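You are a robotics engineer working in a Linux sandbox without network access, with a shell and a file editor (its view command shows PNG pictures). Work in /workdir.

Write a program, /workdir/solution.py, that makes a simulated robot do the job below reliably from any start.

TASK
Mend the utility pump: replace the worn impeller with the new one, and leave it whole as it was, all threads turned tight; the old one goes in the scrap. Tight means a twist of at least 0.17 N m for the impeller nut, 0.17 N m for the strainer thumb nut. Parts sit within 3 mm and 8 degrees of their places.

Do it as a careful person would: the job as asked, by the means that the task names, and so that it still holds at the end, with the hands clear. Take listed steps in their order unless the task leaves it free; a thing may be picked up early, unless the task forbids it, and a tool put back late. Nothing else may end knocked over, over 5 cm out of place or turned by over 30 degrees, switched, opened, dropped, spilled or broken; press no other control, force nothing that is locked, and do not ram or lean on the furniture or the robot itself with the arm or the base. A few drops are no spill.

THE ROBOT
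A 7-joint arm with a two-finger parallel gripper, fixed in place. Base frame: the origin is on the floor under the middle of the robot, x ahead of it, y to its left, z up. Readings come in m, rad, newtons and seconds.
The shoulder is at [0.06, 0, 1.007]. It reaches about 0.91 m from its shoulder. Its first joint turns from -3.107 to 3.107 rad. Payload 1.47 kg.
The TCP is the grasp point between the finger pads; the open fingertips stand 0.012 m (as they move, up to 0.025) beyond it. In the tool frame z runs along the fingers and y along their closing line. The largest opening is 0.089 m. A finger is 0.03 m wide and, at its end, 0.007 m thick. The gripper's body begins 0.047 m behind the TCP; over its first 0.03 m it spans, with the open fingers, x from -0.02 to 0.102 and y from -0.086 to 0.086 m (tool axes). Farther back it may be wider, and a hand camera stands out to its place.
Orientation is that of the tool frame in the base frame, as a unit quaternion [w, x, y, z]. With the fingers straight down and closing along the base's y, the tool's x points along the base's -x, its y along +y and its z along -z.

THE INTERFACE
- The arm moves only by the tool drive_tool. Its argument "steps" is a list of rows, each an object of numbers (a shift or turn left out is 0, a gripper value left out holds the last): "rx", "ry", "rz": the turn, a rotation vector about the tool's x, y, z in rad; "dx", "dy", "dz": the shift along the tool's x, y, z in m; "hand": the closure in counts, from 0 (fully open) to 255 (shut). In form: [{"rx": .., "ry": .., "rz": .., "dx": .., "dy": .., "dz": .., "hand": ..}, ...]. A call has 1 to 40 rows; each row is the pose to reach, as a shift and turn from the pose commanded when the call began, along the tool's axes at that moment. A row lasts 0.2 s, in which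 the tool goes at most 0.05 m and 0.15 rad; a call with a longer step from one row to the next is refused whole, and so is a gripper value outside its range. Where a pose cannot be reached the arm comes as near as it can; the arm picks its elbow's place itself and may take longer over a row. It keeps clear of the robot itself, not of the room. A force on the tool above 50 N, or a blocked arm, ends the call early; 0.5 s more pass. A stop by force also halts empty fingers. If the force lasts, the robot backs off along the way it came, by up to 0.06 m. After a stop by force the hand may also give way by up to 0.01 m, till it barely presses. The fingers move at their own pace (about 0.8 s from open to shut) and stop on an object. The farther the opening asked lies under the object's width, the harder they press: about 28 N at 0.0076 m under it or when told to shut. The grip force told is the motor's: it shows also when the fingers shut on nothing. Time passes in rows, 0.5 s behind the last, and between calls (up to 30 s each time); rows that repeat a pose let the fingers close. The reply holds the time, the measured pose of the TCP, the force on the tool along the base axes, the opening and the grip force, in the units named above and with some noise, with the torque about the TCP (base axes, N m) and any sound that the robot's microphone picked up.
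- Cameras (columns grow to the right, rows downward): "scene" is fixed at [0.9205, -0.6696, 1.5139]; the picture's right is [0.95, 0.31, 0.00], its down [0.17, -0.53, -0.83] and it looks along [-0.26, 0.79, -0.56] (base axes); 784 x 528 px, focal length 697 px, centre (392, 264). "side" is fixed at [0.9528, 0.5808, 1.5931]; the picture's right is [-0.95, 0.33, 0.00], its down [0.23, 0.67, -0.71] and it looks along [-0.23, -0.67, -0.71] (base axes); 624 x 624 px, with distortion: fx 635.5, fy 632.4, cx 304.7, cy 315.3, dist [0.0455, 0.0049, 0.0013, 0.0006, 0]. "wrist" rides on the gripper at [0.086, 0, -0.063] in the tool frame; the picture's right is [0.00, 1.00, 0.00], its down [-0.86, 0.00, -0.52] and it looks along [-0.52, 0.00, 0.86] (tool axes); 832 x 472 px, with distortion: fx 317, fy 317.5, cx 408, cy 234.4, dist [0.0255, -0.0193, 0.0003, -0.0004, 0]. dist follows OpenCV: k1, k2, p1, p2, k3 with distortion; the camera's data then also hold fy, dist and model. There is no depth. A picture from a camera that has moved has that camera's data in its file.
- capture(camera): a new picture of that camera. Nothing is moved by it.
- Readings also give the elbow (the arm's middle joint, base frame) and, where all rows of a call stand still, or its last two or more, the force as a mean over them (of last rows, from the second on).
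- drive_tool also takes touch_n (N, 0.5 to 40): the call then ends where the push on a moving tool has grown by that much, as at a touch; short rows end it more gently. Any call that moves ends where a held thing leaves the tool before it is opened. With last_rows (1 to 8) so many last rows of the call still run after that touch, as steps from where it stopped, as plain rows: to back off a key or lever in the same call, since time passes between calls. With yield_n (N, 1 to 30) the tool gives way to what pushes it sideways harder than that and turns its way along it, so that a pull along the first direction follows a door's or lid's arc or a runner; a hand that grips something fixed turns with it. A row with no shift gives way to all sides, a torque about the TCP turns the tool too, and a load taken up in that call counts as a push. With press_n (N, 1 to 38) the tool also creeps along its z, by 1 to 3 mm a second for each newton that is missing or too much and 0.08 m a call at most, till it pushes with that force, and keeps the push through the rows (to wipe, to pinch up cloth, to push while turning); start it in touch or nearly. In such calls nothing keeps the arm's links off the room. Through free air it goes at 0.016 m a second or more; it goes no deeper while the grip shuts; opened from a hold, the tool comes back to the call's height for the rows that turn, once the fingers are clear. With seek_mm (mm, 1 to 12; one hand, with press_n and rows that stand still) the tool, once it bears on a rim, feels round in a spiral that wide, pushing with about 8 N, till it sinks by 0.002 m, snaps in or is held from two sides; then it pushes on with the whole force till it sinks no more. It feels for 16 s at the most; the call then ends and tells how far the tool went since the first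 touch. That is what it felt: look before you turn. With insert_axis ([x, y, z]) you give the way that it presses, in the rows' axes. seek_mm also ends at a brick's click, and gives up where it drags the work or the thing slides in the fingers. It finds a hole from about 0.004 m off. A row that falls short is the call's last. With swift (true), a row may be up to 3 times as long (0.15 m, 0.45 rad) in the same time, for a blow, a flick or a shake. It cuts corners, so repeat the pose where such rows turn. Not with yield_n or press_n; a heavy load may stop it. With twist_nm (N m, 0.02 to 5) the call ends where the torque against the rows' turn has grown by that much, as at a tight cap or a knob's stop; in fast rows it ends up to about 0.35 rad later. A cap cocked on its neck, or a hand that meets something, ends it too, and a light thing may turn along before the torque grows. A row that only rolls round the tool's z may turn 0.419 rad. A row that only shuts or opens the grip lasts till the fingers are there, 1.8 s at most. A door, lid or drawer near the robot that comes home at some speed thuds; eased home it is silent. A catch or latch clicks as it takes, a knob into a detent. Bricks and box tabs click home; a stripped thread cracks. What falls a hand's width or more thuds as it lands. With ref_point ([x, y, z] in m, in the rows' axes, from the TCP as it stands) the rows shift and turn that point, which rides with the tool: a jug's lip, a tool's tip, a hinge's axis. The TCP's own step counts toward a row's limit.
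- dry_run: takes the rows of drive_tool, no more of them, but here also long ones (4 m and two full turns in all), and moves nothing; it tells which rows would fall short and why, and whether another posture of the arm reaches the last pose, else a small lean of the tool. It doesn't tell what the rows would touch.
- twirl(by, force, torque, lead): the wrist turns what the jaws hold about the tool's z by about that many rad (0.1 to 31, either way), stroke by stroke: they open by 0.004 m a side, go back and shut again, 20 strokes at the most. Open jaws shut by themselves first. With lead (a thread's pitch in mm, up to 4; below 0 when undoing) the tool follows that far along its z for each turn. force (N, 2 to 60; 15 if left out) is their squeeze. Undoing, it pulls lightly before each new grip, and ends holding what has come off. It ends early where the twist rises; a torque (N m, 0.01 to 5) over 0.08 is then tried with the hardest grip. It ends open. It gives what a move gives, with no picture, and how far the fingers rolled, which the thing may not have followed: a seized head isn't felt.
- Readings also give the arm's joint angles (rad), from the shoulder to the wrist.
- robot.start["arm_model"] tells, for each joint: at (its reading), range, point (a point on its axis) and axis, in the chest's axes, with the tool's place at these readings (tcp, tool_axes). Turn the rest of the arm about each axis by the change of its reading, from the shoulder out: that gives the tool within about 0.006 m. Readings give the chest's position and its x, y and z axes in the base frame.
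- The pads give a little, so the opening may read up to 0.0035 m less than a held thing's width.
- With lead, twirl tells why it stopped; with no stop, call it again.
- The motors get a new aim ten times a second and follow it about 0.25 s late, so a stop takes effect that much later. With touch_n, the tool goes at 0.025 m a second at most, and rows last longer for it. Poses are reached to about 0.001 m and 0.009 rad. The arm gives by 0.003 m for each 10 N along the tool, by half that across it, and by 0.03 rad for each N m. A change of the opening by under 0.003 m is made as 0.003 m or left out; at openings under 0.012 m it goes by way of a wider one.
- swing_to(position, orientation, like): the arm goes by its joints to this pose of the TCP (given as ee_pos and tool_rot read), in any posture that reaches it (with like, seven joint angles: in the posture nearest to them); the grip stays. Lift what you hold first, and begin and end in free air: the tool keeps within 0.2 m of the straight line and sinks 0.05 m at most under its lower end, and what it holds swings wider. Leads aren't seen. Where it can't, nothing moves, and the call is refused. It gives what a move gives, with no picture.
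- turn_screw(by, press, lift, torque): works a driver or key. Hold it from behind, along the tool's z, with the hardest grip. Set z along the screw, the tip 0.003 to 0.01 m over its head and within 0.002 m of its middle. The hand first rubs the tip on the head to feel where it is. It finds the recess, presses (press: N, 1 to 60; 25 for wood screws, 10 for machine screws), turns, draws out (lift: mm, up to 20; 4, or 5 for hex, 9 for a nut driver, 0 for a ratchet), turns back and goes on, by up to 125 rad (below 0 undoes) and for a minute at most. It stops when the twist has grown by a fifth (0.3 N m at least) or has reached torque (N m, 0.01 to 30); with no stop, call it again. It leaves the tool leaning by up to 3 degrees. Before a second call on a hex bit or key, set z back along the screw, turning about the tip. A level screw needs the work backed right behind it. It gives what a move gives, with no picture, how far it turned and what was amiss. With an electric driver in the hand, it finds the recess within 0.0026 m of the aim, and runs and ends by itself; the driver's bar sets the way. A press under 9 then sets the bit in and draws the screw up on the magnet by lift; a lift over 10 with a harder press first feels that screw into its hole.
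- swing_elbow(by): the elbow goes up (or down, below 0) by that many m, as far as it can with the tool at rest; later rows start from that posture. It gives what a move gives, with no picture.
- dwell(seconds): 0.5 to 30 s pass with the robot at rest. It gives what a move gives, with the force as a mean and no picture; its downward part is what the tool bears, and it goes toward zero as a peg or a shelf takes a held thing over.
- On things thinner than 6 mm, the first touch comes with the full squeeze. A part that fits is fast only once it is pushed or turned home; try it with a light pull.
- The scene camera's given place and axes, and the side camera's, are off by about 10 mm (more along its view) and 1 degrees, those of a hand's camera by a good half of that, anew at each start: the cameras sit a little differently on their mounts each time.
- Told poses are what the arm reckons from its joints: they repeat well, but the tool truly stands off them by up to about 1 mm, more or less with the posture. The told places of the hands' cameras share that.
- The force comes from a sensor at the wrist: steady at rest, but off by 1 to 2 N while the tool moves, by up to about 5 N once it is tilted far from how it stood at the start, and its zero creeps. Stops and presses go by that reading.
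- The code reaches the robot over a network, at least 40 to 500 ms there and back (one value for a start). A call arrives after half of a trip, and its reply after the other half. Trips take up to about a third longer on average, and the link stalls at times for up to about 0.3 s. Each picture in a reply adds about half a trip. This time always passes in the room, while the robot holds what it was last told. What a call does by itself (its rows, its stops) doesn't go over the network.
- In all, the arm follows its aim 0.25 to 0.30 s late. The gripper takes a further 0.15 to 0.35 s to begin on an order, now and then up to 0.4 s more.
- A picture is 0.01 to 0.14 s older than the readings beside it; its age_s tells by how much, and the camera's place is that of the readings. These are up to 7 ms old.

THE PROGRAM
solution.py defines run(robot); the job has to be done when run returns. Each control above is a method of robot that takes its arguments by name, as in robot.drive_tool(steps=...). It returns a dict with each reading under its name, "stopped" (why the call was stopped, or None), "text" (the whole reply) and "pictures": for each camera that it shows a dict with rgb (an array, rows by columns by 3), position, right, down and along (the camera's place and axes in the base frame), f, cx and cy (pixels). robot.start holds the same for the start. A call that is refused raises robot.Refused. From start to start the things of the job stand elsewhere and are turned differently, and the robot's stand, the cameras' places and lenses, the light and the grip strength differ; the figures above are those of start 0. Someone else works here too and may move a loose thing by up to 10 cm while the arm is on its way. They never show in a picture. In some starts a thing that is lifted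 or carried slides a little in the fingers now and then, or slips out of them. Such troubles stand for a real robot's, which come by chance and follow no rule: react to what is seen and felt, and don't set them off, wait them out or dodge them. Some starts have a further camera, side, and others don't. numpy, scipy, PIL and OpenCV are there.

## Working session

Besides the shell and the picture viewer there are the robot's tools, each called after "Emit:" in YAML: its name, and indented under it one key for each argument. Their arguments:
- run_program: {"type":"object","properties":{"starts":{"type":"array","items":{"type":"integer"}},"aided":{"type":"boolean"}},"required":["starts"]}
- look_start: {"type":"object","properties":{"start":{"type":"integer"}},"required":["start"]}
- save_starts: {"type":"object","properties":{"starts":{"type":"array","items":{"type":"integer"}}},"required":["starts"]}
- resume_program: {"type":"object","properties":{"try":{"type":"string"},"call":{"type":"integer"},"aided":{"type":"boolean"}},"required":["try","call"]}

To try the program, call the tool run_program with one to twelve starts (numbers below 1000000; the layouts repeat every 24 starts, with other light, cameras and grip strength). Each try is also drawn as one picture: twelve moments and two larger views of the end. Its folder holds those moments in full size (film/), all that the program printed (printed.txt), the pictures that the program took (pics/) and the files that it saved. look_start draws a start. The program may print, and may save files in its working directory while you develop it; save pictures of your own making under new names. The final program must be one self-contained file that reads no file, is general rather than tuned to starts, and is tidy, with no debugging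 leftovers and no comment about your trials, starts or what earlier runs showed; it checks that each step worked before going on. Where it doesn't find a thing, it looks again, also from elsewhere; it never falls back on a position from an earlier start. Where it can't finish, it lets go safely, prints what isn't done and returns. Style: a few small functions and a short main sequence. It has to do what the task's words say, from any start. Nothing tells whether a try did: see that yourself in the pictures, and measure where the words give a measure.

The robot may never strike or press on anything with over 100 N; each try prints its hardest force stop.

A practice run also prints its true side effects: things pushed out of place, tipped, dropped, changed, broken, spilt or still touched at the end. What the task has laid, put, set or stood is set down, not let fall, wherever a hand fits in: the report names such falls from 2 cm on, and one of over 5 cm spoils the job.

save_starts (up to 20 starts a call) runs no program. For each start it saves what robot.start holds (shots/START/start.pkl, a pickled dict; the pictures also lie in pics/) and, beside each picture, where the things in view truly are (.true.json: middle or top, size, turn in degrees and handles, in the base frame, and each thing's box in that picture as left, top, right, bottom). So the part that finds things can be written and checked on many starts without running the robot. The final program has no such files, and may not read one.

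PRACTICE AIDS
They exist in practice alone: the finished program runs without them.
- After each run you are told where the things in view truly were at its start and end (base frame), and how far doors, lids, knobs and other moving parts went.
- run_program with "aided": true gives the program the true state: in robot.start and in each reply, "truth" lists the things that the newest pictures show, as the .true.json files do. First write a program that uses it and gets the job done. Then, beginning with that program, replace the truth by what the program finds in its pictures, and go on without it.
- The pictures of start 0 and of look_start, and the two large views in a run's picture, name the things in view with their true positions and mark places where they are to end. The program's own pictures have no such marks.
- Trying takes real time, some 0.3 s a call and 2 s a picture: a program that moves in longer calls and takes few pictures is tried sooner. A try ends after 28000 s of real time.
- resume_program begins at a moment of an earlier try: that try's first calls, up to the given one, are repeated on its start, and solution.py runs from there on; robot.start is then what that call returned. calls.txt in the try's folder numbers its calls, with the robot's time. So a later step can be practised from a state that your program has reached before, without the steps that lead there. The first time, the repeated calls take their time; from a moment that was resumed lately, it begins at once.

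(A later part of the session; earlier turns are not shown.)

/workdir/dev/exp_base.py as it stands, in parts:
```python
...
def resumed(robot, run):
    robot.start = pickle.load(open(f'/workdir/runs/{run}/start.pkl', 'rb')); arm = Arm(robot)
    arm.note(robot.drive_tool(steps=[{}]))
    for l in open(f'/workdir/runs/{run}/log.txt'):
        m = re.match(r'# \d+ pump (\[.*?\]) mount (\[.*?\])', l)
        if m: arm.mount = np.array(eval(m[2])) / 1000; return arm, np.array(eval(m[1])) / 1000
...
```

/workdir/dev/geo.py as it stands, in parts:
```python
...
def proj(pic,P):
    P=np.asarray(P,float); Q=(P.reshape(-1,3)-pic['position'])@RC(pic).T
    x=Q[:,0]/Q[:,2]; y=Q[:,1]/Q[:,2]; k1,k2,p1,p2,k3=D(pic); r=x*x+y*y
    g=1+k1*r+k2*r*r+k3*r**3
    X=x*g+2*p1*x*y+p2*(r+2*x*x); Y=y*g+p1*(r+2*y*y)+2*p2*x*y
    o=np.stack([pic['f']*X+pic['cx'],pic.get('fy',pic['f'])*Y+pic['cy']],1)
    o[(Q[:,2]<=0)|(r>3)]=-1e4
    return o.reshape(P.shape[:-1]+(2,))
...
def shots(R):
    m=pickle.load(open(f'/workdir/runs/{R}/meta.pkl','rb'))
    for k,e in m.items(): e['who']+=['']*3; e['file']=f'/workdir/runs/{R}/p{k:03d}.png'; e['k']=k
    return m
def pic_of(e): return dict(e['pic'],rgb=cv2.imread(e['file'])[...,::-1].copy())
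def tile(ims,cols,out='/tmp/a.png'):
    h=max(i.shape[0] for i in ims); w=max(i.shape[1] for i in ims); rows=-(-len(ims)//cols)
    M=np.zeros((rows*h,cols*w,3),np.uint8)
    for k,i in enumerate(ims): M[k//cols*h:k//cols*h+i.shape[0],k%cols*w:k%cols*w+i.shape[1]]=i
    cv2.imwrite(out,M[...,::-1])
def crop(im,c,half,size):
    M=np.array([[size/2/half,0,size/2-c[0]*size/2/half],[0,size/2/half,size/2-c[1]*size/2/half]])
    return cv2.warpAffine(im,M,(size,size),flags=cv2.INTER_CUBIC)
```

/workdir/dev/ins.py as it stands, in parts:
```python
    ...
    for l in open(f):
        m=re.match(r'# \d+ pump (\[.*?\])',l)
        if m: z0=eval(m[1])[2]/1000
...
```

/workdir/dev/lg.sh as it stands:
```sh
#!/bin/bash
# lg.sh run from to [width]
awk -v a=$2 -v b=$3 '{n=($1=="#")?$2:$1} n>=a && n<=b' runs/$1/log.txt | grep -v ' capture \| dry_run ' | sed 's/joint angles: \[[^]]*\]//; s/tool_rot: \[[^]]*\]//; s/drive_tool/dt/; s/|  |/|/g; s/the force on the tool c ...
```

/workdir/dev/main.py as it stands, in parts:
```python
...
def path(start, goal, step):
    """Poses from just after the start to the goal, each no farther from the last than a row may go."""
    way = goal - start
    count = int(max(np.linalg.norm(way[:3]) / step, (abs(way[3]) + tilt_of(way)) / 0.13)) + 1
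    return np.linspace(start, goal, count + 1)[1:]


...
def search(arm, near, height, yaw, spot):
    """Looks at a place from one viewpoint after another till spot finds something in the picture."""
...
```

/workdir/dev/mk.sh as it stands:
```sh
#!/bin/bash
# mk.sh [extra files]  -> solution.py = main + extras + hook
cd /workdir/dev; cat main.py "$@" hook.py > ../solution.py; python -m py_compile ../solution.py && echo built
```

```bash
cd /workdir; awk '$1>=205 && $1<=210' runs/035_start46/log.txt | cut -c1-700; awk '$1>=164 && $1<=166' runs/033_start27/log.txt | cut -c1-500;  awk '$1>=186 && $1<=188' runs/034_start46/log.txt | cut -c1-500
```

```text
205 drive_tool [impeller nut] drive<move<rise<travel<set_down  :: t: 1419.6 | ee_pos: [0.4951, 0.3091, 0.9211] | tool_rot: [-0.067, 0.858, 0.117, 0.495] | force: [0.1, -0.6, -0.4] | torque: [0.02, -0.04, 0.07] | grip_width: 0.0204 | grip_force: 27.5 | joint angles: [-1.072, -0.668, 1.773, 2.625, 0.031, -0.513, 0.763]
206 drive_tool [impeller nut] drive<move<travel<set_down<handle  :: t: 1424.3 | ee_pos: [0.3712, 0.3257, 0.9216] | tool_rot: [-0.152, 0.797, -0.566, -0.145] | force: [-0.5, -0.6, -0.2] | torque: [0.05, -0.11, -0.05] | grip_width: 0.0204 | grip_force: 28.4 | joint angles: [-0.124, -0.182, 0.78, 2.388, 0.719, 0.798, 1.405]
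207 drive_tool [impeller nut] drive<move<travel<set_down<handle  :: t: 1425.2 | ee_pos: [0.3653, 0.3263, 0.921] | tool_rot: [-0.135, 0.773, -0.593, -0.178] | force: [0.0, -0.1, 0.0] | torque: [-0.04, -0.05, -0.02] | grip_width: 0.0204 | grip_force: 27.5 | joint angles: [-0.131, -0.161, 0.771, 2.37, 0.733, 0.853, 1.466]
208 drive_tool [impeller nut] drive<move<set_down<handle<free_nut  :: t: 1426.6 | ee_pos: [0.3639, 0.3276, 0.8245] | tool_rot: [-0.136, 0.773, -0.595, -0.173] | force: [-0.1, -0.4, -0.2] | torque: [0.02, -0.06, -0.03] | grip_width: 0.0204 | grip_force: 28.0 | joint angles: [-0.087, 0.133, 0.806, 2.459, 0.686, 0.485, 1.421]
209 drive_tool [impeller nut] drive<feel<set_down<handle<free_nut {'touch_n': 3.5} :: t: 1429.8 | ee_pos: [0.3653, 0.3265, 0.7691] | tool_rot: [-0.134, 0.775, -0.592, -0.174] | force: [-0.4, -0.5, 0.8] | torque: [-0.03, -0.1, -0.04] | grip_width: 0.0204 | grip_force: 28.3 | joint angles: [-0.028, 0.34, 0.752, 2.461, 0.63, 0.3, 1.384] | stops so far: 1, the hardest at 50 N | stopped in row 2: the force on the tool passed its limit at 50 N (the readings are from after the stop); the commanded pose is now the measured one
210 drive_tool [impeller nut] set_fingers<set_down<handle<free_nut<handle  :: t: 1431.3 | ee_pos: [0.3651, 0.3265, 0.7691] | tool_rot: [-0.134, 0.775, -0.592, -0.174] | force: [-0.5, -0.4, 0.0] | torque: [0.02, -0.11, -0.05] | grip_width: 0.0376 | grip_force: 0.0 | joint angles: [-0.028, 0.34, 0.752, 2.461, 0.63, 0.3, 1.384] | stops so far: 1, the hardest at 50 N
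164 drive_tool [impeller nut] drive<move<set_down<handle  :: t: 1082.5 | ee_pos: [0.5386, 0.239, 0.8206] | tool_rot: [-0.066, 0.857, 0.113, 0.498] | force: [0.4, -0.3, -1.3] | torque: [0.05, -0.06, 0.08] | grip_width: 0.0216 | grip_force: 26.0 | joint angles: [0.695, 0.281, -0.171, 2.377, -2.758, 0.578, 2.991]
165 drive_tool [impeller nut] drive<feel<set_down<handle {'touch_n': 3.5} :: t: 1085.6 | ee_pos: [0.5392, 0.2394, 0.7686] | tool_rot: [-0.067, 0.858, 0.11, 0.498] | force: [0.8, -0.2, -0.9] | torque: [0.03, -0.01, 0.07] | grip_width: 0.0216 | grip_force: 26.3 | joint angles: [0.539, 0.431, -0.007, 2.358, -2.782, 0.717, 3.012] | stopped in row 2: the force on the tool changed by as much as was asked
166 drive_tool [impeller nut] set_fingers<set_down<handle  :: t: 1087.0 | ee_pos: [0.5386, 0.24, 0.7688] | tool_rot: [-0.064, 0.859, 0.112, 0.495] | force: [0.6, 0.2, -0.4] | torque: [-0.01, 0.0, 0.02] | grip_width: 0.0381 | grip_force: 0.0 | joint angles: [0.543, 0.429, -0.007, 2.356, -2.773, 0.707, 3.0]
186 drive_tool [impeller nut] drive<move<set_down<handle<free_nut  :: t: 1291.5 | ee_pos: [0.644, 0.2501, 0.8241] | tool_rot: [-0.162, 0.836, 0.348, 0.393] | force: [0.1, 0.1, -0.2] | torque: [-0.05, 0.01, 0.0] | grip_width: 0.0204 | grip_force: 28.1 | joint angles: [-0.11, 0.616, 0.583, 1.864, 2.094, 0.093, -2.604]
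187 drive_tool [impeller nut] drive<feel<set_down<handle<free_nut {'touch_n': 3.5} :: t: 1294.9 | ee_pos: [0.6433, 0.2499, 0.7674] | tool_rot: [-0.161, 0.836, 0.345, 0.395] | force: [-0.2, 0.0, 0.5] | torque: [-0.02, -0.03, -0.03] | grip_width: 0.0204 | grip_force: 27.6 | joint angles: [0.049, 0.696, 0.37, 1.838, 2.265, 0.227, -2.749] | stopped in row 2: the force on the tool changed by as much as was asked
188 drive_tool [impeller nut] set_fingers<set_down<handle<free_nut<handle  :: t: 1296.2 | ee_pos: [0.6433, 0.2499, 0.7673] | tool_rot: [-0.162, 0.836, 0.345, 0.396] | force: [-0.2, -0.2, 0.1] | torque: [-0.02, -0.05, -0.03] | grip_width: 0.0376 | grip_force: 0.0 | joint angles: [0.049, 0.696, 0.37, 1.838, 2.267, 0.227, -2.749]
```

```bash
cd /workdir/dev; cp main.py main_v4.py; ./mk.sh
```

```text
built
```

Emit:
run_program:
  starts: [48,49,50,51,52,53,54,55,56,57,58,59]

```text
start 48: the program ran to its end; ended at 1526 s after 307 calls; force stops 0; side effects: none; picture: runs/036_start48/film.png
truly, at the start (base frame, m): new impeller middle [0.567, 0.088, 0.753], turned 137.0 degrees; suction plate middle [0.629, 0.247, 0.881], turned -45.0 degrees; strainer foot middle [0.629, 0.247, 0.897], turned -45.0 degrees; strainer thumb nut middle [0.59, 0.287, 0.912], turned -45.0 degrees; strainer thumb nut middle [0.669, 0.208, 0.912], turned -45.0 degrees; scrap top [0.759, 0.129, 0.744], turned 149.0 degrees
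truly, at the end (base frame, m): new impeller middle [0.63, 0.247, 0.867], turned 74.0 degrees; suction plate middle [0.63, 0.248, 0.881], turned -45.0 degrees; strainer foot middle [0.629, 0.249, 0.897], turned -45.0 degrees; strainer thumb nut middle [0.59, 0.287, 0.912], turned -75.0 degrees; strainer thumb nut middle [0.669, 0.208, 0.912], turned -90.0 degrees; worn impeller middle [0.759, 0.131, 0.757], turned 15.0 degrees; scrap top [0.759, 0.129, 0.744], turned 149.0 degrees; scrap tray middle [0.759, 0.129, 0.752], turned 149.0 degrees
The pump is mended and the worn impeller is in the scrap tray.
43 inspect new impeller 0.78; 186 seek impeller nut; 231 seek filter sleeve; 296 seek left thumb nut
real 2424 s, cpu 29 s

start 49: the program ran to its end; ended at 1625 s after 312 calls; force stops 0; side effects: none; picture: runs/036_start49/film.png
truly, at the start (base frame, m): new impeller middle [0.391, -0.257, 0.753], turned -114.0 degrees; suction plate middle [0.52, -0.22, 0.881], turned -90.0 degrees; strainer foot middle [0.52, -0.22, 0.897], turned -90.0 degrees; strainer thumb nut middle [0.52, -0.164, 0.912], turned -90.0 degrees; strainer thumb nut middle [0.52, -0.276, 0.912], turned -90.0 degrees; scrap top [0.54, -0.49, 0.744], turned -90.0 degrees
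truly, at the end (base frame, m): new impeller middle [0.521, -0.22, 0.867], turned 90.0 degrees; suction plate middle [0.52, -0.22, 0.881], turned -90.0 degrees; strainer foot middle [0.52, -0.219, 0.897], turned -90.0 degrees; strainer thumb nut middle [0.52, -0.164, 0.912], turned -115.0 degrees; strainer thumb nut middle [0.52, -0.276, 0.912], turned -149.0 degrees; worn impeller middle [0.542, -0.489, 0.757], turned 45.0 degrees; scrap top [0.54, -0.49, 0.744], turned -90.0 degrees; scrap tray middle [0.54, -0.49, 0.752], turned -90.0 degrees
The pump is mended and the worn impeller is in the scrap tray.
43 inspect new impeller 0.75; 254 seek strainer foot; 301 seek left thumb nut
real 2499 s, cpu 29 s

start 50: the program ran to its end; ended at 1590 s after 359 calls; force stops 0; side effects: none; picture: runs/036_start50/film.png
truly, at the start (base frame, m): new impeller middle [0.325, -0.353, 0.753], turned 128.0 degrees; suction plate middle [0.47, -0.12, 0.881], turned -90.0 degrees; strainer foot middle [0.47, -0.12, 0.897], turned -90.0 degrees; strainer thumb nut middle [0.47, -0.064, 0.912], turned -90.0 degrees; strainer thumb nut middle [0.47, -0.176, 0.912], turned -90.0 degrees; scrap top [0.478, -0.287, 0.744], turned -21.0 degrees; scrap tray middle [0.478, -0.287, 0.752], turned -21.0 degrees
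truly, at the end (base frame, m): new impeller middle [0.47, -0.119, 0.867], turned 149.0 degrees; suction plate middle [0.471, -0.12, 0.881], turned -90.0 degrees; strainer foot middle [0.471, -0.119, 0.897], turned -90.0 degrees; strainer thumb nut middle [0.47, -0.064, 0.912], turned -112.0 degrees; strainer thumb nut middle [0.47, -0.176, 0.912], turned -109.0 degrees; worn impeller middle [0.478, -0.287, 0.757], turned -150.0 degrees; scrap top [0.478, -0.287, 0.744], turned -21.0 degrees; scrap tray middle [0.478, -0.287, 0.752], turned -21.0 degrees
The pump is mended and the worn impeller is in the scrap tray.
41 inspect new impeller 0.73; 69 left the tool: right thumb nut ['set_down', 'park']; 218 left the tool: suction plate ['rise', 'travel']; 288 reach_for FALSE right thumb nut; 301 inspect right thumb nut 0.38; 307 inspect right thumb nut 0.69; 322 seek right thumb nut; 348 seek left thumb nut
real 2576 s, cpu 43 s

start 51: the program ran to its end; ended at 1523 s after 304 calls; force stops 0; side effects: none; picture: runs/036_start51/film.png
truly, at the start (base frame, m): new impeller middle [0.457, 0.277, 0.753], turned 26.0 degrees; suction plate middle [0.559, 0.389, 0.881], turned -45.0 degrees; strainer foot middle [0.559, 0.389, 0.897], turned -45.0 degrees; strainer thumb nut middle [0.519, 0.429, 0.912], turned -45.0 degrees; strainer thumb nut middle [0.598, 0.349, 0.912], turned -45.0 degrees; scrap top [0.624, 0.173, 0.744], turned -109.0 degrees; scrap tray middle [0.624, 0.173, 0.752], turned -109.0 degrees
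truly, at the end (base frame, m): new impeller middle [0.559, 0.388, 0.867], turned 72.0 degrees; suction plate middle [0.559, 0.389, 0.881], turned -45.0 degrees; strainer foot middle [0.559, 0.388, 0.897], turned -45.0 degrees; strainer thumb nut middle [0.519, 0.429, 0.912], turned -65.0 degrees; strainer thumb nut middle [0.598, 0.349, 0.912], turned -67.0 degrees; worn impeller middle [0.624, 0.174, 0.757], turned -45.0 degrees; scrap top [0.624, 0.173, 0.744], turned -109.0 degrees; pump leaflet middle [0.817, 0.414, 0.873], turned -50.0 degrees; scrap tray middle [0.624, 0.173, 0.752], turned -109.0 degrees
The pump is mended and the worn impeller is in the scrap tray.
43 inspect new impeller 0.77
real 2326 s, cpu 29 s

start 52: the program ran to its end; ended at 1657 s after 328 calls; force stops 0; side effects: none; picture: runs/036_start52/film.png
truly, at the start (base frame, m): new impeller middle [0.551, 0.103, 0.753], turned -36.0 degrees; suction plate middle [0.559, 0.318, 0.881], turned -45.0 degrees; strainer foot middle [0.559, 0.318, 0.897], turned -45.0 degrees; strainer thumb nut middle [0.519, 0.358, 0.912], turned -45.0 degrees; strainer thumb nut middle [0.598, 0.279, 0.912], turned -45.0 degrees; scrap top [0.764, 0.141, 0.744], turned -45.0 degrees
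truly, at the end (base frame, m): new impeller middle [0.559, 0.319, 0.867], turned -45.0 degrees; suction plate middle [0.559, 0.318, 0.881], turned -45.0 degrees; strainer foot middle [0.559, 0.319, 0.897], turned -45.0 degrees; strainer thumb nut middle [0.519, 0.358, 0.912], turned -65.0 degrees; strainer thumb nut middle [0.598, 0.279, 0.912], turned -52.0 degrees; worn impeller middle [0.762, 0.141, 0.757], turned 75.0 degrees; scrap top [0.764, 0.141, 0.744], turned -45.0 degrees; scrap tray middle [0.764, 0.141, 0.752], turned -45.0 degrees
The pump is mended and the worn impeller is in the scrap tray.
43 inspect new impeller 0.73; 188 seek impeller nut; 265 reach_for FALSE right thumb nut; 278 inspect right thumb nut 0.64
real 2510 s, cpu 35 s

start 53: the program ran to its end; ended at 1473 s after 304 calls; force stops 0; side effects: none; picture: runs/036_start53/film.png
truly, at the start (base frame, m): new impeller middle [0.566, 0.195, 0.753], turned -120.0 degrees; suction plate middle [0.594, 0.354, 0.881], turned -45.0 degrees; strainer foot middle [0.594, 0.354, 0.897], turned -45.0 degrees; strainer thumb nut middle [0.554, 0.393, 0.912], turned -45.0 degrees; strainer thumb nut middle [0.634, 0.314, 0.912], turned -45.0 degrees; scrap top [0.655, 0.054, 0.744], turned 80.0 degrees
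truly, at the end (base frame, m): new impeller middle [0.594, 0.354, 0.867], turned -106.0 degrees; suction plate middle [0.595, 0.354, 0.881], turned -45.0 degrees; strainer foot middle [0.594, 0.353, 0.897], turned -45.0 degrees; strainer thumb nut middle [0.554, 0.393, 0.912], turned -67.0 degrees; strainer thumb nut middle [0.634, 0.314, 0.912], turned -66.0 degrees; worn impeller middle [0.657, 0.055, 0.757], turned -45.0 degrees; scrap top [0.655, 0.054, 0.744], turned 80.0 degrees; pump leaflet middle [0.939, 0.359, 0.873], turned -35.0 degrees
The pump is mended and the worn impeller is in the scrap tray.
43 inspect new impeller 0.75
real 2393 s, cpu 28 s

start 54: the program ran to its end; ended at 1557 s after 306 calls; force stops 0; side effects: none; picture: runs/036_start54/film.png
truly, at the start (base frame, m): new impeller middle [0.293, -0.237, 0.753], turned 35.0 degrees; suction plate middle [0.47, -0.12, 0.881], turned -90.0 degrees; strainer foot middle [0.47, -0.12, 0.897], turned -90.0 degrees; strainer thumb nut middle [0.47, -0.064, 0.912], turned -90.0 degrees; strainer thumb nut middle [0.47, -0.176, 0.912], turned -90.0 degrees; scrap top [0.486, -0.277, 0.744], turned -1.0 degrees; scrap tray middle [0.486, -0.277, 0.752], turned -1.0 degrees
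truly, at the end (base frame, m): new impeller middle [0.47, -0.119, 0.867], turned 34.0 degrees; suction plate middle [0.471, -0.119, 0.881], turned -90.0 degrees; strainer foot middle [0.471, -0.119, 0.897], turned -90.0 degrees; strainer thumb nut middle [0.47, -0.064, 0.912], turned -109.0 degrees; strainer thumb nut middle [0.47, -0.176, 0.912], turned -115.0 degrees; worn impeller middle [0.486, -0.278, 0.757], turned 150.0 degrees; scrap top [0.486, -0.277, 0.744], turned -1.0 degrees; scrap tray middle [0.486, -0.277, 0.752], turned -1.0 degrees
The pump is mended and the worn impeller is in the scrap tray.
43 inspect new impeller 0.71; 270 seek right thumb nut; 295 seek left thumb nut
real 2393 s, cpu 29 s

start 55: the program ran to its end; ended at 1550 s after 325 calls; force stops 0; side effects: none; picture: runs/036_start55/film.png
truly, at the start (base frame, m): new impeller middle [0.497, -0.198, 0.753], turned 154.0 degrees; suction plate middle [0.52, -0.07, 0.881], turned -90.0 degrees; strainer foot middle [0.52, -0.07, 0.897], turned -90.0 degrees; strainer thumb nut middle [0.52, -0.014, 0.912], turned -90.0 degrees; strainer thumb nut middle [0.52, -0.126, 0.912], turned -90.0 degrees; scrap top [0.54, -0.34, 0.744], turned -90.0 degrees
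truly, at the end (base frame, m): new impeller middle [0.52, -0.071, 0.867], turned -151.0 degrees; suction plate middle [0.52, -0.07, 0.881], turned -91.0 degrees; strainer foot middle [0.521, -0.07, 0.897], turned -90.0 degrees; strainer thumb nut middle [0.52, -0.014, 0.912], turned -124.0 degrees; strainer thumb nut middle [0.52, -0.126, 0.912], turned -113.0 degrees; worn impeller middle [0.542, -0.34, 0.757], turned 45.0 degrees; scrap top [0.54, -0.34, 0.744], turned -90.0 degrees; scrap tray middle [0.54, -0.34, 0.752], turned -90.0 degrees
The pump is mended and the worn impeller is in the scrap tray.
42 inspect new impeller 0.72; 202 reach_for FALSE suction plate; 214 inspect suction plate 0.79; 314 seek left thumb nut
real 2415 s, cpu 35 s

start 56: the program ran to its end; ended at 1476 s after 316 calls; force stops 0; side effects: none; picture: runs/036_start56/film.png
truly, at the start (base frame, m): new impeller middle [0.53, 0.042, 0.753], turned 43.0 degrees; suction plate middle [0.453, 0.354, 0.881], turned -45.0 degrees; strainer foot middle [0.453, 0.354, 0.897], turned -45.0 degrees; strainer thumb nut middle [0.413, 0.393, 0.912], turned -45.0 degrees; strainer thumb nut middle [0.492, 0.314, 0.912], turned -45.0 degrees; scrap top [0.658, 0.177, 0.744], turned -45.0 degrees
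truly, at the end (base frame, m): new impeller middle [0.453, 0.354, 0.867], turned 17.0 degrees; suction plate middle [0.453, 0.354, 0.881], turned -45.0 degrees; strainer foot middle [0.452, 0.354, 0.897], turned -45.0 degrees; strainer thumb nut middle [0.413, 0.393, 0.912], turned -62.0 degrees; strainer thumb nut middle [0.492, 0.314, 0.912], turned -67.0 degrees; worn impeller middle [0.656, 0.177, 0.757], turned 75.0 degrees; scrap top [0.658, 0.177, 0.744], turned -45.0 degrees; scrap tray middle [0.658, 0.177, 0.752], turned -45.0 degrees
The pump is mended and the worn impeller is in the scrap tray.
41 inspect new impeller 0.70; 194 seek impeller nut; 280 seek right thumb nut; 305 seek left thumb nut
real 2341 s, cpu 29 s

start 57: the program ran to its end; ended at 1635 s after 319 calls; force stops 0; side effects: none; picture: runs/036_start57/film.png
truly, at the start (base frame, m): new impeller middle [0.352, 0.174, 0.753], turned 25.0 degrees; suction plate middle [0.488, 0.318, 0.881], turned -45.0 degrees; strainer foot middle [0.488, 0.318, 0.897], turned -45.0 degrees; strainer thumb nut middle [0.448, 0.358, 0.912], turned -45.0 degrees; strainer thumb nut middle [0.528, 0.279, 0.912], turned -45.0 degrees; scrap top [0.693, 0.141, 0.744], turned -45.0 degrees
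truly, at the end (base frame, m): new impeller middle [0.489, 0.318, 0.867], turned -45.0 degrees; suction plate middle [0.488, 0.318, 0.881], turned -45.0 degrees; strainer foot middle [0.488, 0.319, 0.897], turned -45.0 degrees; strainer thumb nut middle [0.448, 0.358, 0.912], turned -67.0 degrees; strainer thumb nut middle [0.528, 0.279, 0.912], turned -64.0 degrees; worn impeller middle [0.693, 0.14, 0.757], turned 90.0 degrees; scrap top [0.693, 0.141, 0.744], turned -45.0 degrees; pump leaflet middle [0.809, 0.379, 0.873], turned -55.0 degrees; scrap tray middle [0.693, 0.141, 0.752], turned -45.0 degrees
The pump is mended and the worn impeller is in the scrap tray.
43 inspect new impeller 0.10; 54 inspect new impeller 0.72; 308 seek left thumb nut
real 2400 s, cpu 33 s

start 58: the program ran to its end; ended at 1618 s after 344 calls; force stops 0; side effects: none; picture: runs/036_start58/film.png
truly, at the start (base frame, m): new impeller middle [0.686, -0.029, 0.753], turned 79.0 degrees; suction plate middle [0.594, 0.283, 0.881], turned -45.0 degrees; strainer foot middle [0.594, 0.283, 0.897], turned -45.0 degrees; strainer thumb nut middle [0.554, 0.322, 0.912], turned -45.0 degrees; strainer thumb nut middle [0.634, 0.243, 0.912], turned -45.0 degrees; scrap top [0.799, 0.106, 0.744], turned -45.0 degrees
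truly, at the end (base frame, m): new impeller middle [0.594, 0.282, 0.867], turned 75.0 degrees; suction plate middle [0.594, 0.281, 0.881], turned -45.0 degrees; strainer foot middle [0.594, 0.283, 0.897], turned -45.0 degrees; strainer thumb nut middle [0.554, 0.322, 0.912], turned -65.0 degrees; strainer thumb nut middle [0.634, 0.243, 0.912], turned -65.0 degrees; worn impeller middle [0.798, 0.105, 0.757], turned 15.0 degrees; scrap top [0.799, 0.106, 0.744], turned -45.0 degrees; pump leaflet middle [0.902, 0.34, 0.873], turned -30.0 degrees; scrap tray middle [0.799, 0.106, 0.752], turned -45.0 degrees
The pump is mended and the worn impeller is in the scrap tray.
44 inspect new impeller 0.12; 58 inspect new impeller 0.70; 247 seek filter sleeve; 261 reach_for FALSE strainer foot; 273 inspect strainer foot 0.67
real 2592 s, cpu 41 s

start 59: the program ran to its end; ended at 1524 s after 312 calls; force stops 0; side effects: none; picture: runs/036_start59/film.png
truly, at the start (base frame, m): new impeller middle [0.448, 0.172, 0.753], turned -153.0 degrees; suction plate middle [0.488, 0.389, 0.881], turned -45.0 degrees; strainer foot middle [0.488, 0.389, 0.897], turned -45.0 degrees; strainer thumb nut middle [0.448, 0.429, 0.912], turned -45.0 degrees; strainer thumb nut middle [0.528, 0.349, 0.912], turned -45.0 degrees; scrap top [0.693, 0.212, 0.744], turned -45.0 degrees
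truly, at the end (base frame, m): new impeller middle [0.487, 0.388, 0.867], turned -166.0 degrees; suction plate middle [0.489, 0.389, 0.881], turned -45.0 degrees; strainer foot middle [0.489, 0.39, 0.897], turned -45.0 degrees; strainer thumb nut middle [0.448, 0.429, 0.912], turned 107.0 degrees; strainer thumb nut middle [0.528, 0.349, 0.912], turned -91.0 degrees; worn impeller middle [0.695, 0.212, 0.757], turned 90.0 degrees; scrap top [0.693, 0.212, 0.744], turned -45.0 degrees; scrap tray middle [0.693, 0.212, 0.752], turned -45.0 degrees
The pump is mended and the worn impeller is in the scrap tray.
43 inspect new impeller 0.69; 172 seek new impeller; 300 seek left thumb nut
real 2436 s, cpu 29 s
```

```bash
cd /workdir; for r in runs/036_start*; do echo -n "$(basename $r): "; grep 'twirl<tighten' $r/log.txt | grep 'stopped' | sed -E 's/.*\[([a-z ]+)\] twirl.*ee_pos: \[[^,]*, [^,]*, ([0-9.]+)\].*fingers rolled: ([-0-9.]+).*stopped(.*)/\1 z=\2 rolled=\3/' | tr '\n' ';'; echo; done; grep 'twirl<tighten' runs/036_start59/log.txt | cut -c1-900 | sed 's/joint angles: \[[^]]*\]//; s/tool_rot: \[[^]]*\]//'
```

```text
036_start48: impeller nut z=0.9051 rolled=2.531;right thumb nut z=0.9304 rolled=3.176;left thumb nut z=0.9309 rolled=3.176;
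036_start49: impeller nut z=0.9055 rolled=2.583;right thumb nut z=0.9304 rolled=3.857;left thumb nut z=0.9309 rolled=3.211;
036_start50: impeller nut z=0.9046 rolled=9.495;right thumb nut z=0.9297 rolled=3.595;left thumb nut z=0.9303 rolled=3.857;
036_start51: impeller nut z=0.9049 rolled=3.176;right thumb nut z=0.9306 rolled=3.159;left thumb nut z=0.9306 rolled=3.578;
036_start52: impeller nut z=0.9054 rolled=3.176;right thumb nut z=0.9304 rolled=3.822;left thumb nut z=0.9305 rolled=3.578;
036_start53: impeller nut z=0.906 rolled=2.566;right thumb nut z=0.9322 rolled=3.194;left thumb nut z=0.9312 rolled=3.84;
036_start54: impeller nut z=0.9051 rolled=6.318;right thumb nut z=0.9303 rolled=3.578;left thumb nut z=0.9306 rolled=3.578;
036_start55: impeller nut z=0.9057 rolled=3.176;right thumb nut z=0.931 rolled=3.578;left thumb nut z=0.9304 rolled=4.259;
036_start56: impeller nut z=0.9051 rolled=3.176;right thumb nut z=0.93 rolled=3.822;left thumb nut z=0.9305 rolled=3.822;
036_start57: impeller nut z=0.9081 rolled=3.176;right thumb nut z=0.9313 rolled=3.578;left thumb nut z=0.9345 rolled=3.578;
036_start58: impeller nut z=0.9053 rolled=2.531;right thumb nut z=0.9302 rolled=3.176;left thumb nut z=0.9333 rolled=3.578;
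036_start59: impeller nut z=0.9045 rolled=3.176;right thumb nut z=0.9299 rolled=3.822;left thumb nut z=0.9301 rolled=3.822;
194 twirl [impeller nut] twirl<tighten<fit<handle {'by': 31, 'lead': 1.0, 'force': 30, 'torque': 0.25} :: t: 944.4 | ee_pos: [0.4869, 0.39, 0.9098] |  | force: [0.2, -1.1, -0.4] | torque: [0.16, 0.03, -0.01] | grip_width: 0.0316 | grip_force: 0.0 |  | fingers rolled: 18.5 | strokes: 7
195 twirl [impeller nut] twirl<tighten<fit<handle {'by': 31, 'lead': 1.0, 'force': 30, 'torque': 0.25} :: t: 1006.1 | ee_pos: [0.487, 0.3896, 0.9055] |  | force: [0.3, -1.1, -0.5] | torque: [0.16, 0.05, -0.02] | grip_width: 0.0312 | grip_force: 0.1 |  | fingers rolled: 15.708 | strokes: 6
196 twirl [impeller nut] twirl<tighten<fit<handle {'by': 31, 'lead': 1.0, 'force': 30, 'torque': 0.25} :: t: 1040.2 | ee_pos: [0.4871, 0.3903, 0.9045] |  | force: [0.3, -1.3, -0.4] | torque: [0.19, 0.06, -0.01] | grip_width: 0.0312 | grip_force: 0.1 |  | fingers rolled: 3.176 | strokes: 4 | stopped: the twist at the wrist rose to the torque asked for
278 twirl [right thumb nut] twirl<tighten<fit<handle {'by': 31, 'lead': 1.0, 'force': 30, 'torque': 0.25} :: t: 1215.2 | ee_pos: [0.5265, 0.3499, 0.934] |  | force: [0.5, -1.1, -0.5] | torque: [0.16, 0.09, -0.01] | grip_width: 0.0344 | grip_force: 0.1 |  | fingers rolled: 18.675 | strokes: 7
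279 twirl [right thumb nut] twirl<tighten<fit<handle {'by': 31, 'lead': 1.0, 'force': 30, 'torque': 0.25} :: t: 1276.9 | ee_pos: [0.5273, 0.3505, 0.9311] |  | force: [0.4, -1.3, -0.4] | torque: [0.18, 0.08, -0.02] | grip_width: 0.0344 | grip_force: 0.0 |  | fingers rolled: 15.708 | strokes: 6
280 twirl [right thumb nut] twirl<tighten<fit<handle {'by': 31, 'lead': 1.0, 'force': 30, 'torque': 0.25} :: t: 1312.1 | ee_pos: [0.5268, 0.35, 0.9299] |  | force: [0.5, -1.0, -0.5] | torque: [0.14, 0.08, -0.02] | grip_width: 0.034 | grip_force: 0.1 |  | fingers rolled: 3.822 | strokes: 4 | stopped: the twist at the wrist rose to the torque asked for
304 twirl [left thumb nut] twirl<tighten<fit<handle {'by': 31, 'lead': 1.0, 'force': 30, 'torque': 0.25} :: t: 1419.8 | ee_pos: [0.4479, 0.4299, 0.9344] |  | force: [0.3, -1.2, -0.4] | torque: [0.17, 0.05, -0.01] | grip_width: 0.0332 | grip_force: 0.0 |  | fingers rolled: 18.326 | strokes: 7
305 twirl [left thumb nut] twirl<tighten<fit<handle {'by': 31, 'lead': 1.0, 'force': 30, 'torque': 0.25} :: t: 1482.3 | ee_pos: [0.4479, 0.4298, 0.9317] |  | force: [0.3, -1.3, -0.5] | torque: [0.19, 0.06, -0.01] | grip_width: 0.0344 | grip_force: 0.0 |  | fingers rolled: 15.708 | strokes: 6
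306 twirl [left thumb nut] twirl<tighten<fit<handle {'by': 31, 'lead': 1.0, 'force': 30, 'torque': 0.25} :: t: 1517.8 | ee_pos: [0.4475, 0.4294, 0.9301] |  | force: [0.3, -1.5, -0.5] | torque: [0.22, 0.05, -0.01] | grip_width: 0.034 | grip_force: 0.1 |  | fingers rolled: 3.822 | strokes: 4 | stopped: the twist at the wrist rose to the torque asked for
```

View /workdir/runs/036_start50/film.png

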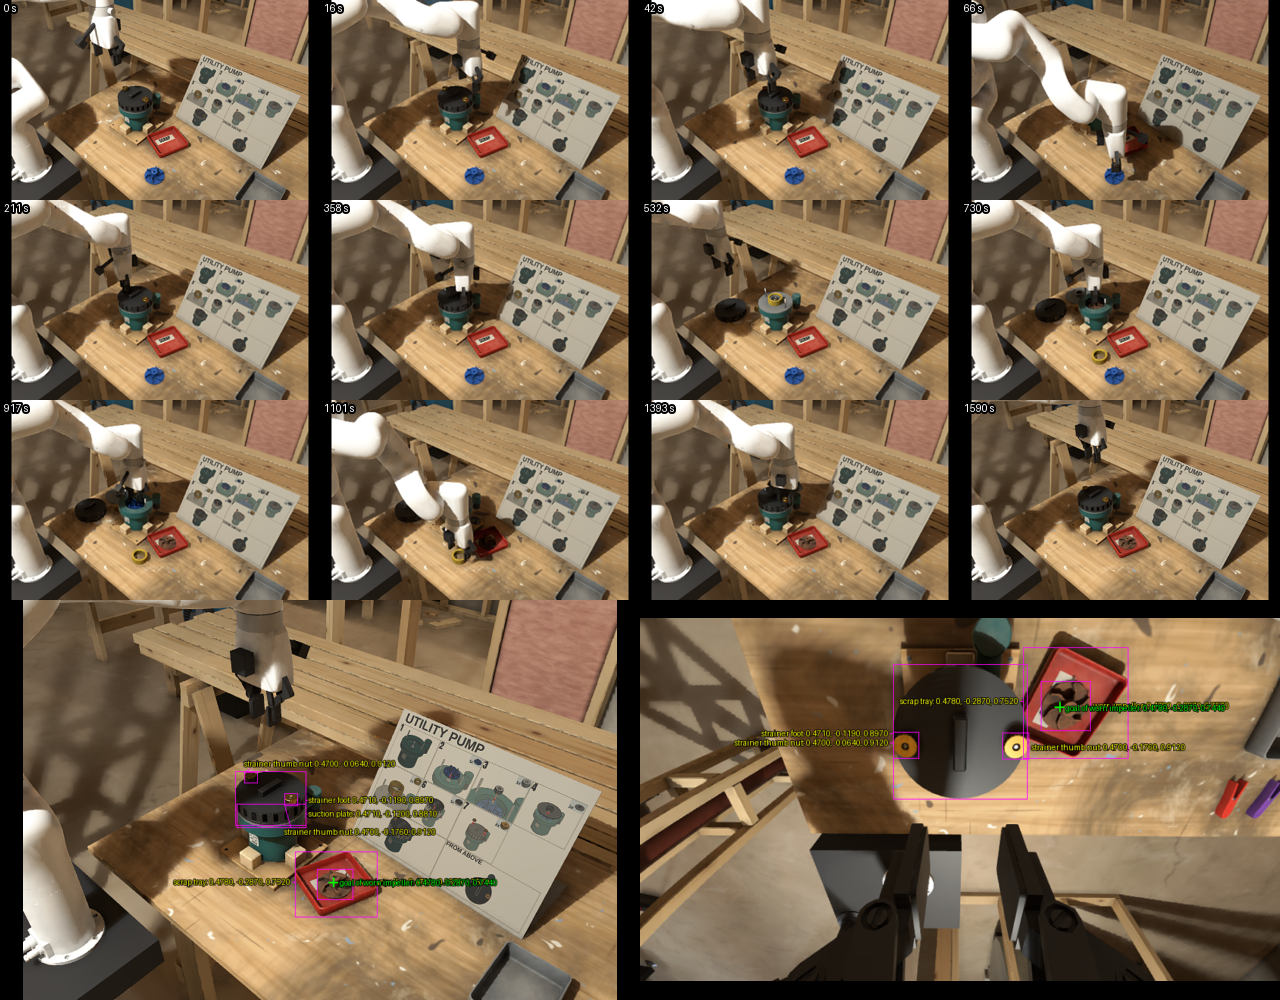

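```bash
cd /workdir/dev; cat > t_seen.py <<'EOF'
import sys,re
from geo import *
import os
ims=[]
for run in sorted(os.path.basename(r) for r in glob.glob('/workdir/runs/%s_*'%sys.argv[1])):
    M=shots(run); pump=np.array(eval(re.search(r'pump (\[.*?\])',open(f'/workdir/runs/{run}/log.txt').read())[1]))[:3]/1000
    for name in ('impeller nut','filter sleeve'):
        E=[e for e in M.values() if 'is_seen' in e['who'] and e['part']==name]
        if not E: ims.append(np.zeros((240,240,3),np.uint8)); continue
        p=pic_of(E[-1]); im=crop(p['rgb'],proj(p,pump+[0,0,.14]),125,240); im=(255*(im/255.)**.7).astype(np.uint8)
        cv2.putText(im,run[9:],(3,15),0,.5,(255,255,0)); ims.append(im)
tile(ims,6)
EOF
python t_seen.py 036; cd ..; grep 'twirl<tighten' runs/036_start57/log.txt | sed 's/joint angles: \[[^]]*\]//; s/tool_rot: \[[^]]*\]//; s/twirl<tighten.*:://' | cut -c1-260; dev/lg.sh 036_start57 186 202 200
```

```text
201 twirl [impeller nut]  t: 1033.5 | ee_pos: [0.4879, 0.318, 0.9109] |  | force: [-0.4, -0.3, 0.5] | torque: [0.0, -0.03, 0.01] | grip_width: 0.0316 | grip_force: 0.0 |  | fingers rolled: 18.5 | strokes: 7
202 twirl [impeller nut]  t: 1096.5 | ee_pos: [0.4884, 0.3186, 0.9083] |  | force: [-0.2, 0.0, 0.8] | torque: [-0.04, 0.0, 0.02] | grip_width: 0.0316 | grip_force: 0.0 |  | fingers rolled: 15.708 | strokes: 6
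203 twirl [impeller nut]  t: 1130.2 | ee_pos: [0.4885, 0.3188, 0.9081] |  | force: [-0.3, 0.2, 0.4] | torque: [-0.05, -0.02, 0.03] | grip_width: 0.0316 | grip_force: 0.1 |  | fingers rolled: 3.176 | strokes: 4 | stopped: the twist at the wrist rose to the torq
285 twirl [right thumb nut]  t: 1321.4 | ee_pos: [0.5273, 0.2786, 0.9351] |  | force: [-0.2, 0.3, 1.2] | torque: [-0.08, 0.0, 0.03] | grip_width: 0.0344 | grip_force: 0.0 |  | fingers rolled: 18.675 | strokes: 7
286 twirl [right thumb nut]  t: 1384.0 | ee_pos: [0.5279, 0.2788, 0.9329] |  | force: [-0.3, 0.5, 0.9] | torque: [-0.1, -0.01, 0.03] | grip_width: 0.0336 | grip_force: 0.2 |  | fingers rolled: 15.708 | strokes: 6
287 twirl [right thumb nut]  t: 1418.8 | ee_pos: [0.5284, 0.279, 0.9313] |  | force: [-0.3, 0.4, 1.2] | torque: [-0.09, -0.01, 0.04] | grip_width: 0.0344 | grip_force: 0.0 |  | fingers rolled: 3.578 | strokes: 4 | stopped: the twist at the wrist rose to the to
311 twirl [left thumb nut]  t: 1532.0 | ee_pos: [0.4488, 0.3575, 0.9369] |  | force: [-0.3, 0.7, 1.2] | torque: [-0.15, 0.0, 0.02] | grip_width: 0.0344 | grip_force: 0.1 |  | fingers rolled: 18.5 | strokes: 7
312 twirl [left thumb nut]  t: 1593.7 | ee_pos: [0.4483, 0.3578, 0.9348] |  | force: [-0.2, 0.7, 1.5] | torque: [-0.14, 0.01, 0.02] | grip_width: 0.0344 | grip_force: 0.0 |  | fingers rolled: 15.708 | strokes: 6
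313 twirl [left thumb nut]  t: 1627.6 | ee_pos: [0.4483, 0.3576, 0.9345] |  | force: [-0.5, 0.7, 1.2] | torque: [-0.14, -0.04, 0.01] | grip_width: 0.0344 | grip_force: 0.1 |  | fingers rolled: 3.578 | strokes: 4 | stopped: the twist at the wrist rose to the to
# 186 choose impeller nut cost 0.00 crowd 0.00 [448.3, 278.9, 896.3] y45 t0@-90 regrip None
187 dt [impeller nut] move<travel<reach_for  :: t: 947.8 | [0.4484, 0.2796, 0.9667] | force: [-0.2, -0.2, 0.7] |  width: 0.0384 | force: 0.1 | 
188 dt [impeller nut] feel<reach_for  :: t: 948.8 | [0.4486, 0.2785, 0.9657] | force: [-0.2, -0.2, 0.6] |  width: 0.0384 | force: 0.2 | 
# 189 confirm ok at [448.3, 278.9, 870.3] y-45 t0@-90 :: 0.80 [448.5, 279.0, 870.3] y-45 t0@-90 / 0.47 [447.0, 277.6, 884.3] y-45 t180@-90 
190 dt [impeller nut] feel<reach_for  :: t: 952.0 | [0.4481, 0.2795, 0.9213] | force: [-0.4, 0.1, 0.7] |  width: 0.0384 | force: 0.0 | 
# 191 confirm ok at [448.5, 279.0, 870.3] y-45 t0@-90 :: 0.70 [448.2, 279.4, 870.3] y-45 t0@-90 / 0.54 [437.8, 269.4, 881.0] y-45 t84@43 
192 dt [impeller nut] feel<reach_for  :: t: 954.5 | [0.4487, 0.279, 0.8964] | force: [-0.3, 0.0, 0.4] |  width: 0.0384 | force: 0.0 | 
193 dt [impeller nut] set_fingers<take  :: t: 956.0 | [0.4486, 0.279, 0.8963] | force: [-0.5, -0.1, 0.5] |  width: 0.0204 | force: 28.4 | 
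194 dt [impeller nut] move<rise<travel<insert  :: t: 958.0 | [0.4482, 0.2789, 0.9784] | force: [-0.7, -0.1, 0.2] |  width: 0.0204 | force: 28.1 | 
195 dt [impeller nut] move<travel<insert<fit  :: t: 959.4 | [0.4881, 0.3186, 0.9789] | force: [-0.6, -0.2, -0.1] |  width: 0.0204 | force: 28.1 | 
# 196 held [-0.8, -0.2, 0.0, 0.0, -1.5, 2.8] agr 0.56 
197 dt [impeller nut] move<insert<fit  :: t: 961.0 | [0.4891, 0.3187, 0.9786] | force: [-0.4, -0.1, 0.4] |  width: 0.0204 | force: 27.7 | 
198 dt [impeller nut] feel<insert<fit  :: t: 964.9 | [0.4879, 0.3185, 0.9123] | force: [-0.1, -0.1, 1.6] |  width: 0.0204 | force: 27.7 | stopped in row 2: touch
199 dt [impeller nut] set_fingers<fit  :: t: 966.6 | [0.4879, 0.3184, 0.9123] | force: [-0.7, -0.1, 0.6] |  width: 0.0372 | force: 0.0 | 
200 dt [impeller nut] move<tighten<fit  :: t: 967.7 | [0.4892, 0.3184, 0.9135] | force: [-0.7, -0.2, 0.7] |  width: 0.0372 | force: 0.1 | 
201 twirl [impeller nut] twirl<tighten<fit {'by': 31, 'lead': 1.0, 'force': 30, 'torque': 0.25} :: t: 1033.5 | [0.4879, 0.318, 0.9109] | force: [-0.4, -0.3, 0.5] |  width: 0.0316 | force: 0.0 | finger
202 twirl [impeller nut] twirl<tighten<fit {'by': 31, 'lead': 1.0, 'force': 30, 'torque': 0.25} :: t: 1096.5 | [0.4884, 0.3186, 0.9083] | force: [-0.2, 0.0, 0.8] |  width: 0.0316 | force: 0.0 | finger
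```

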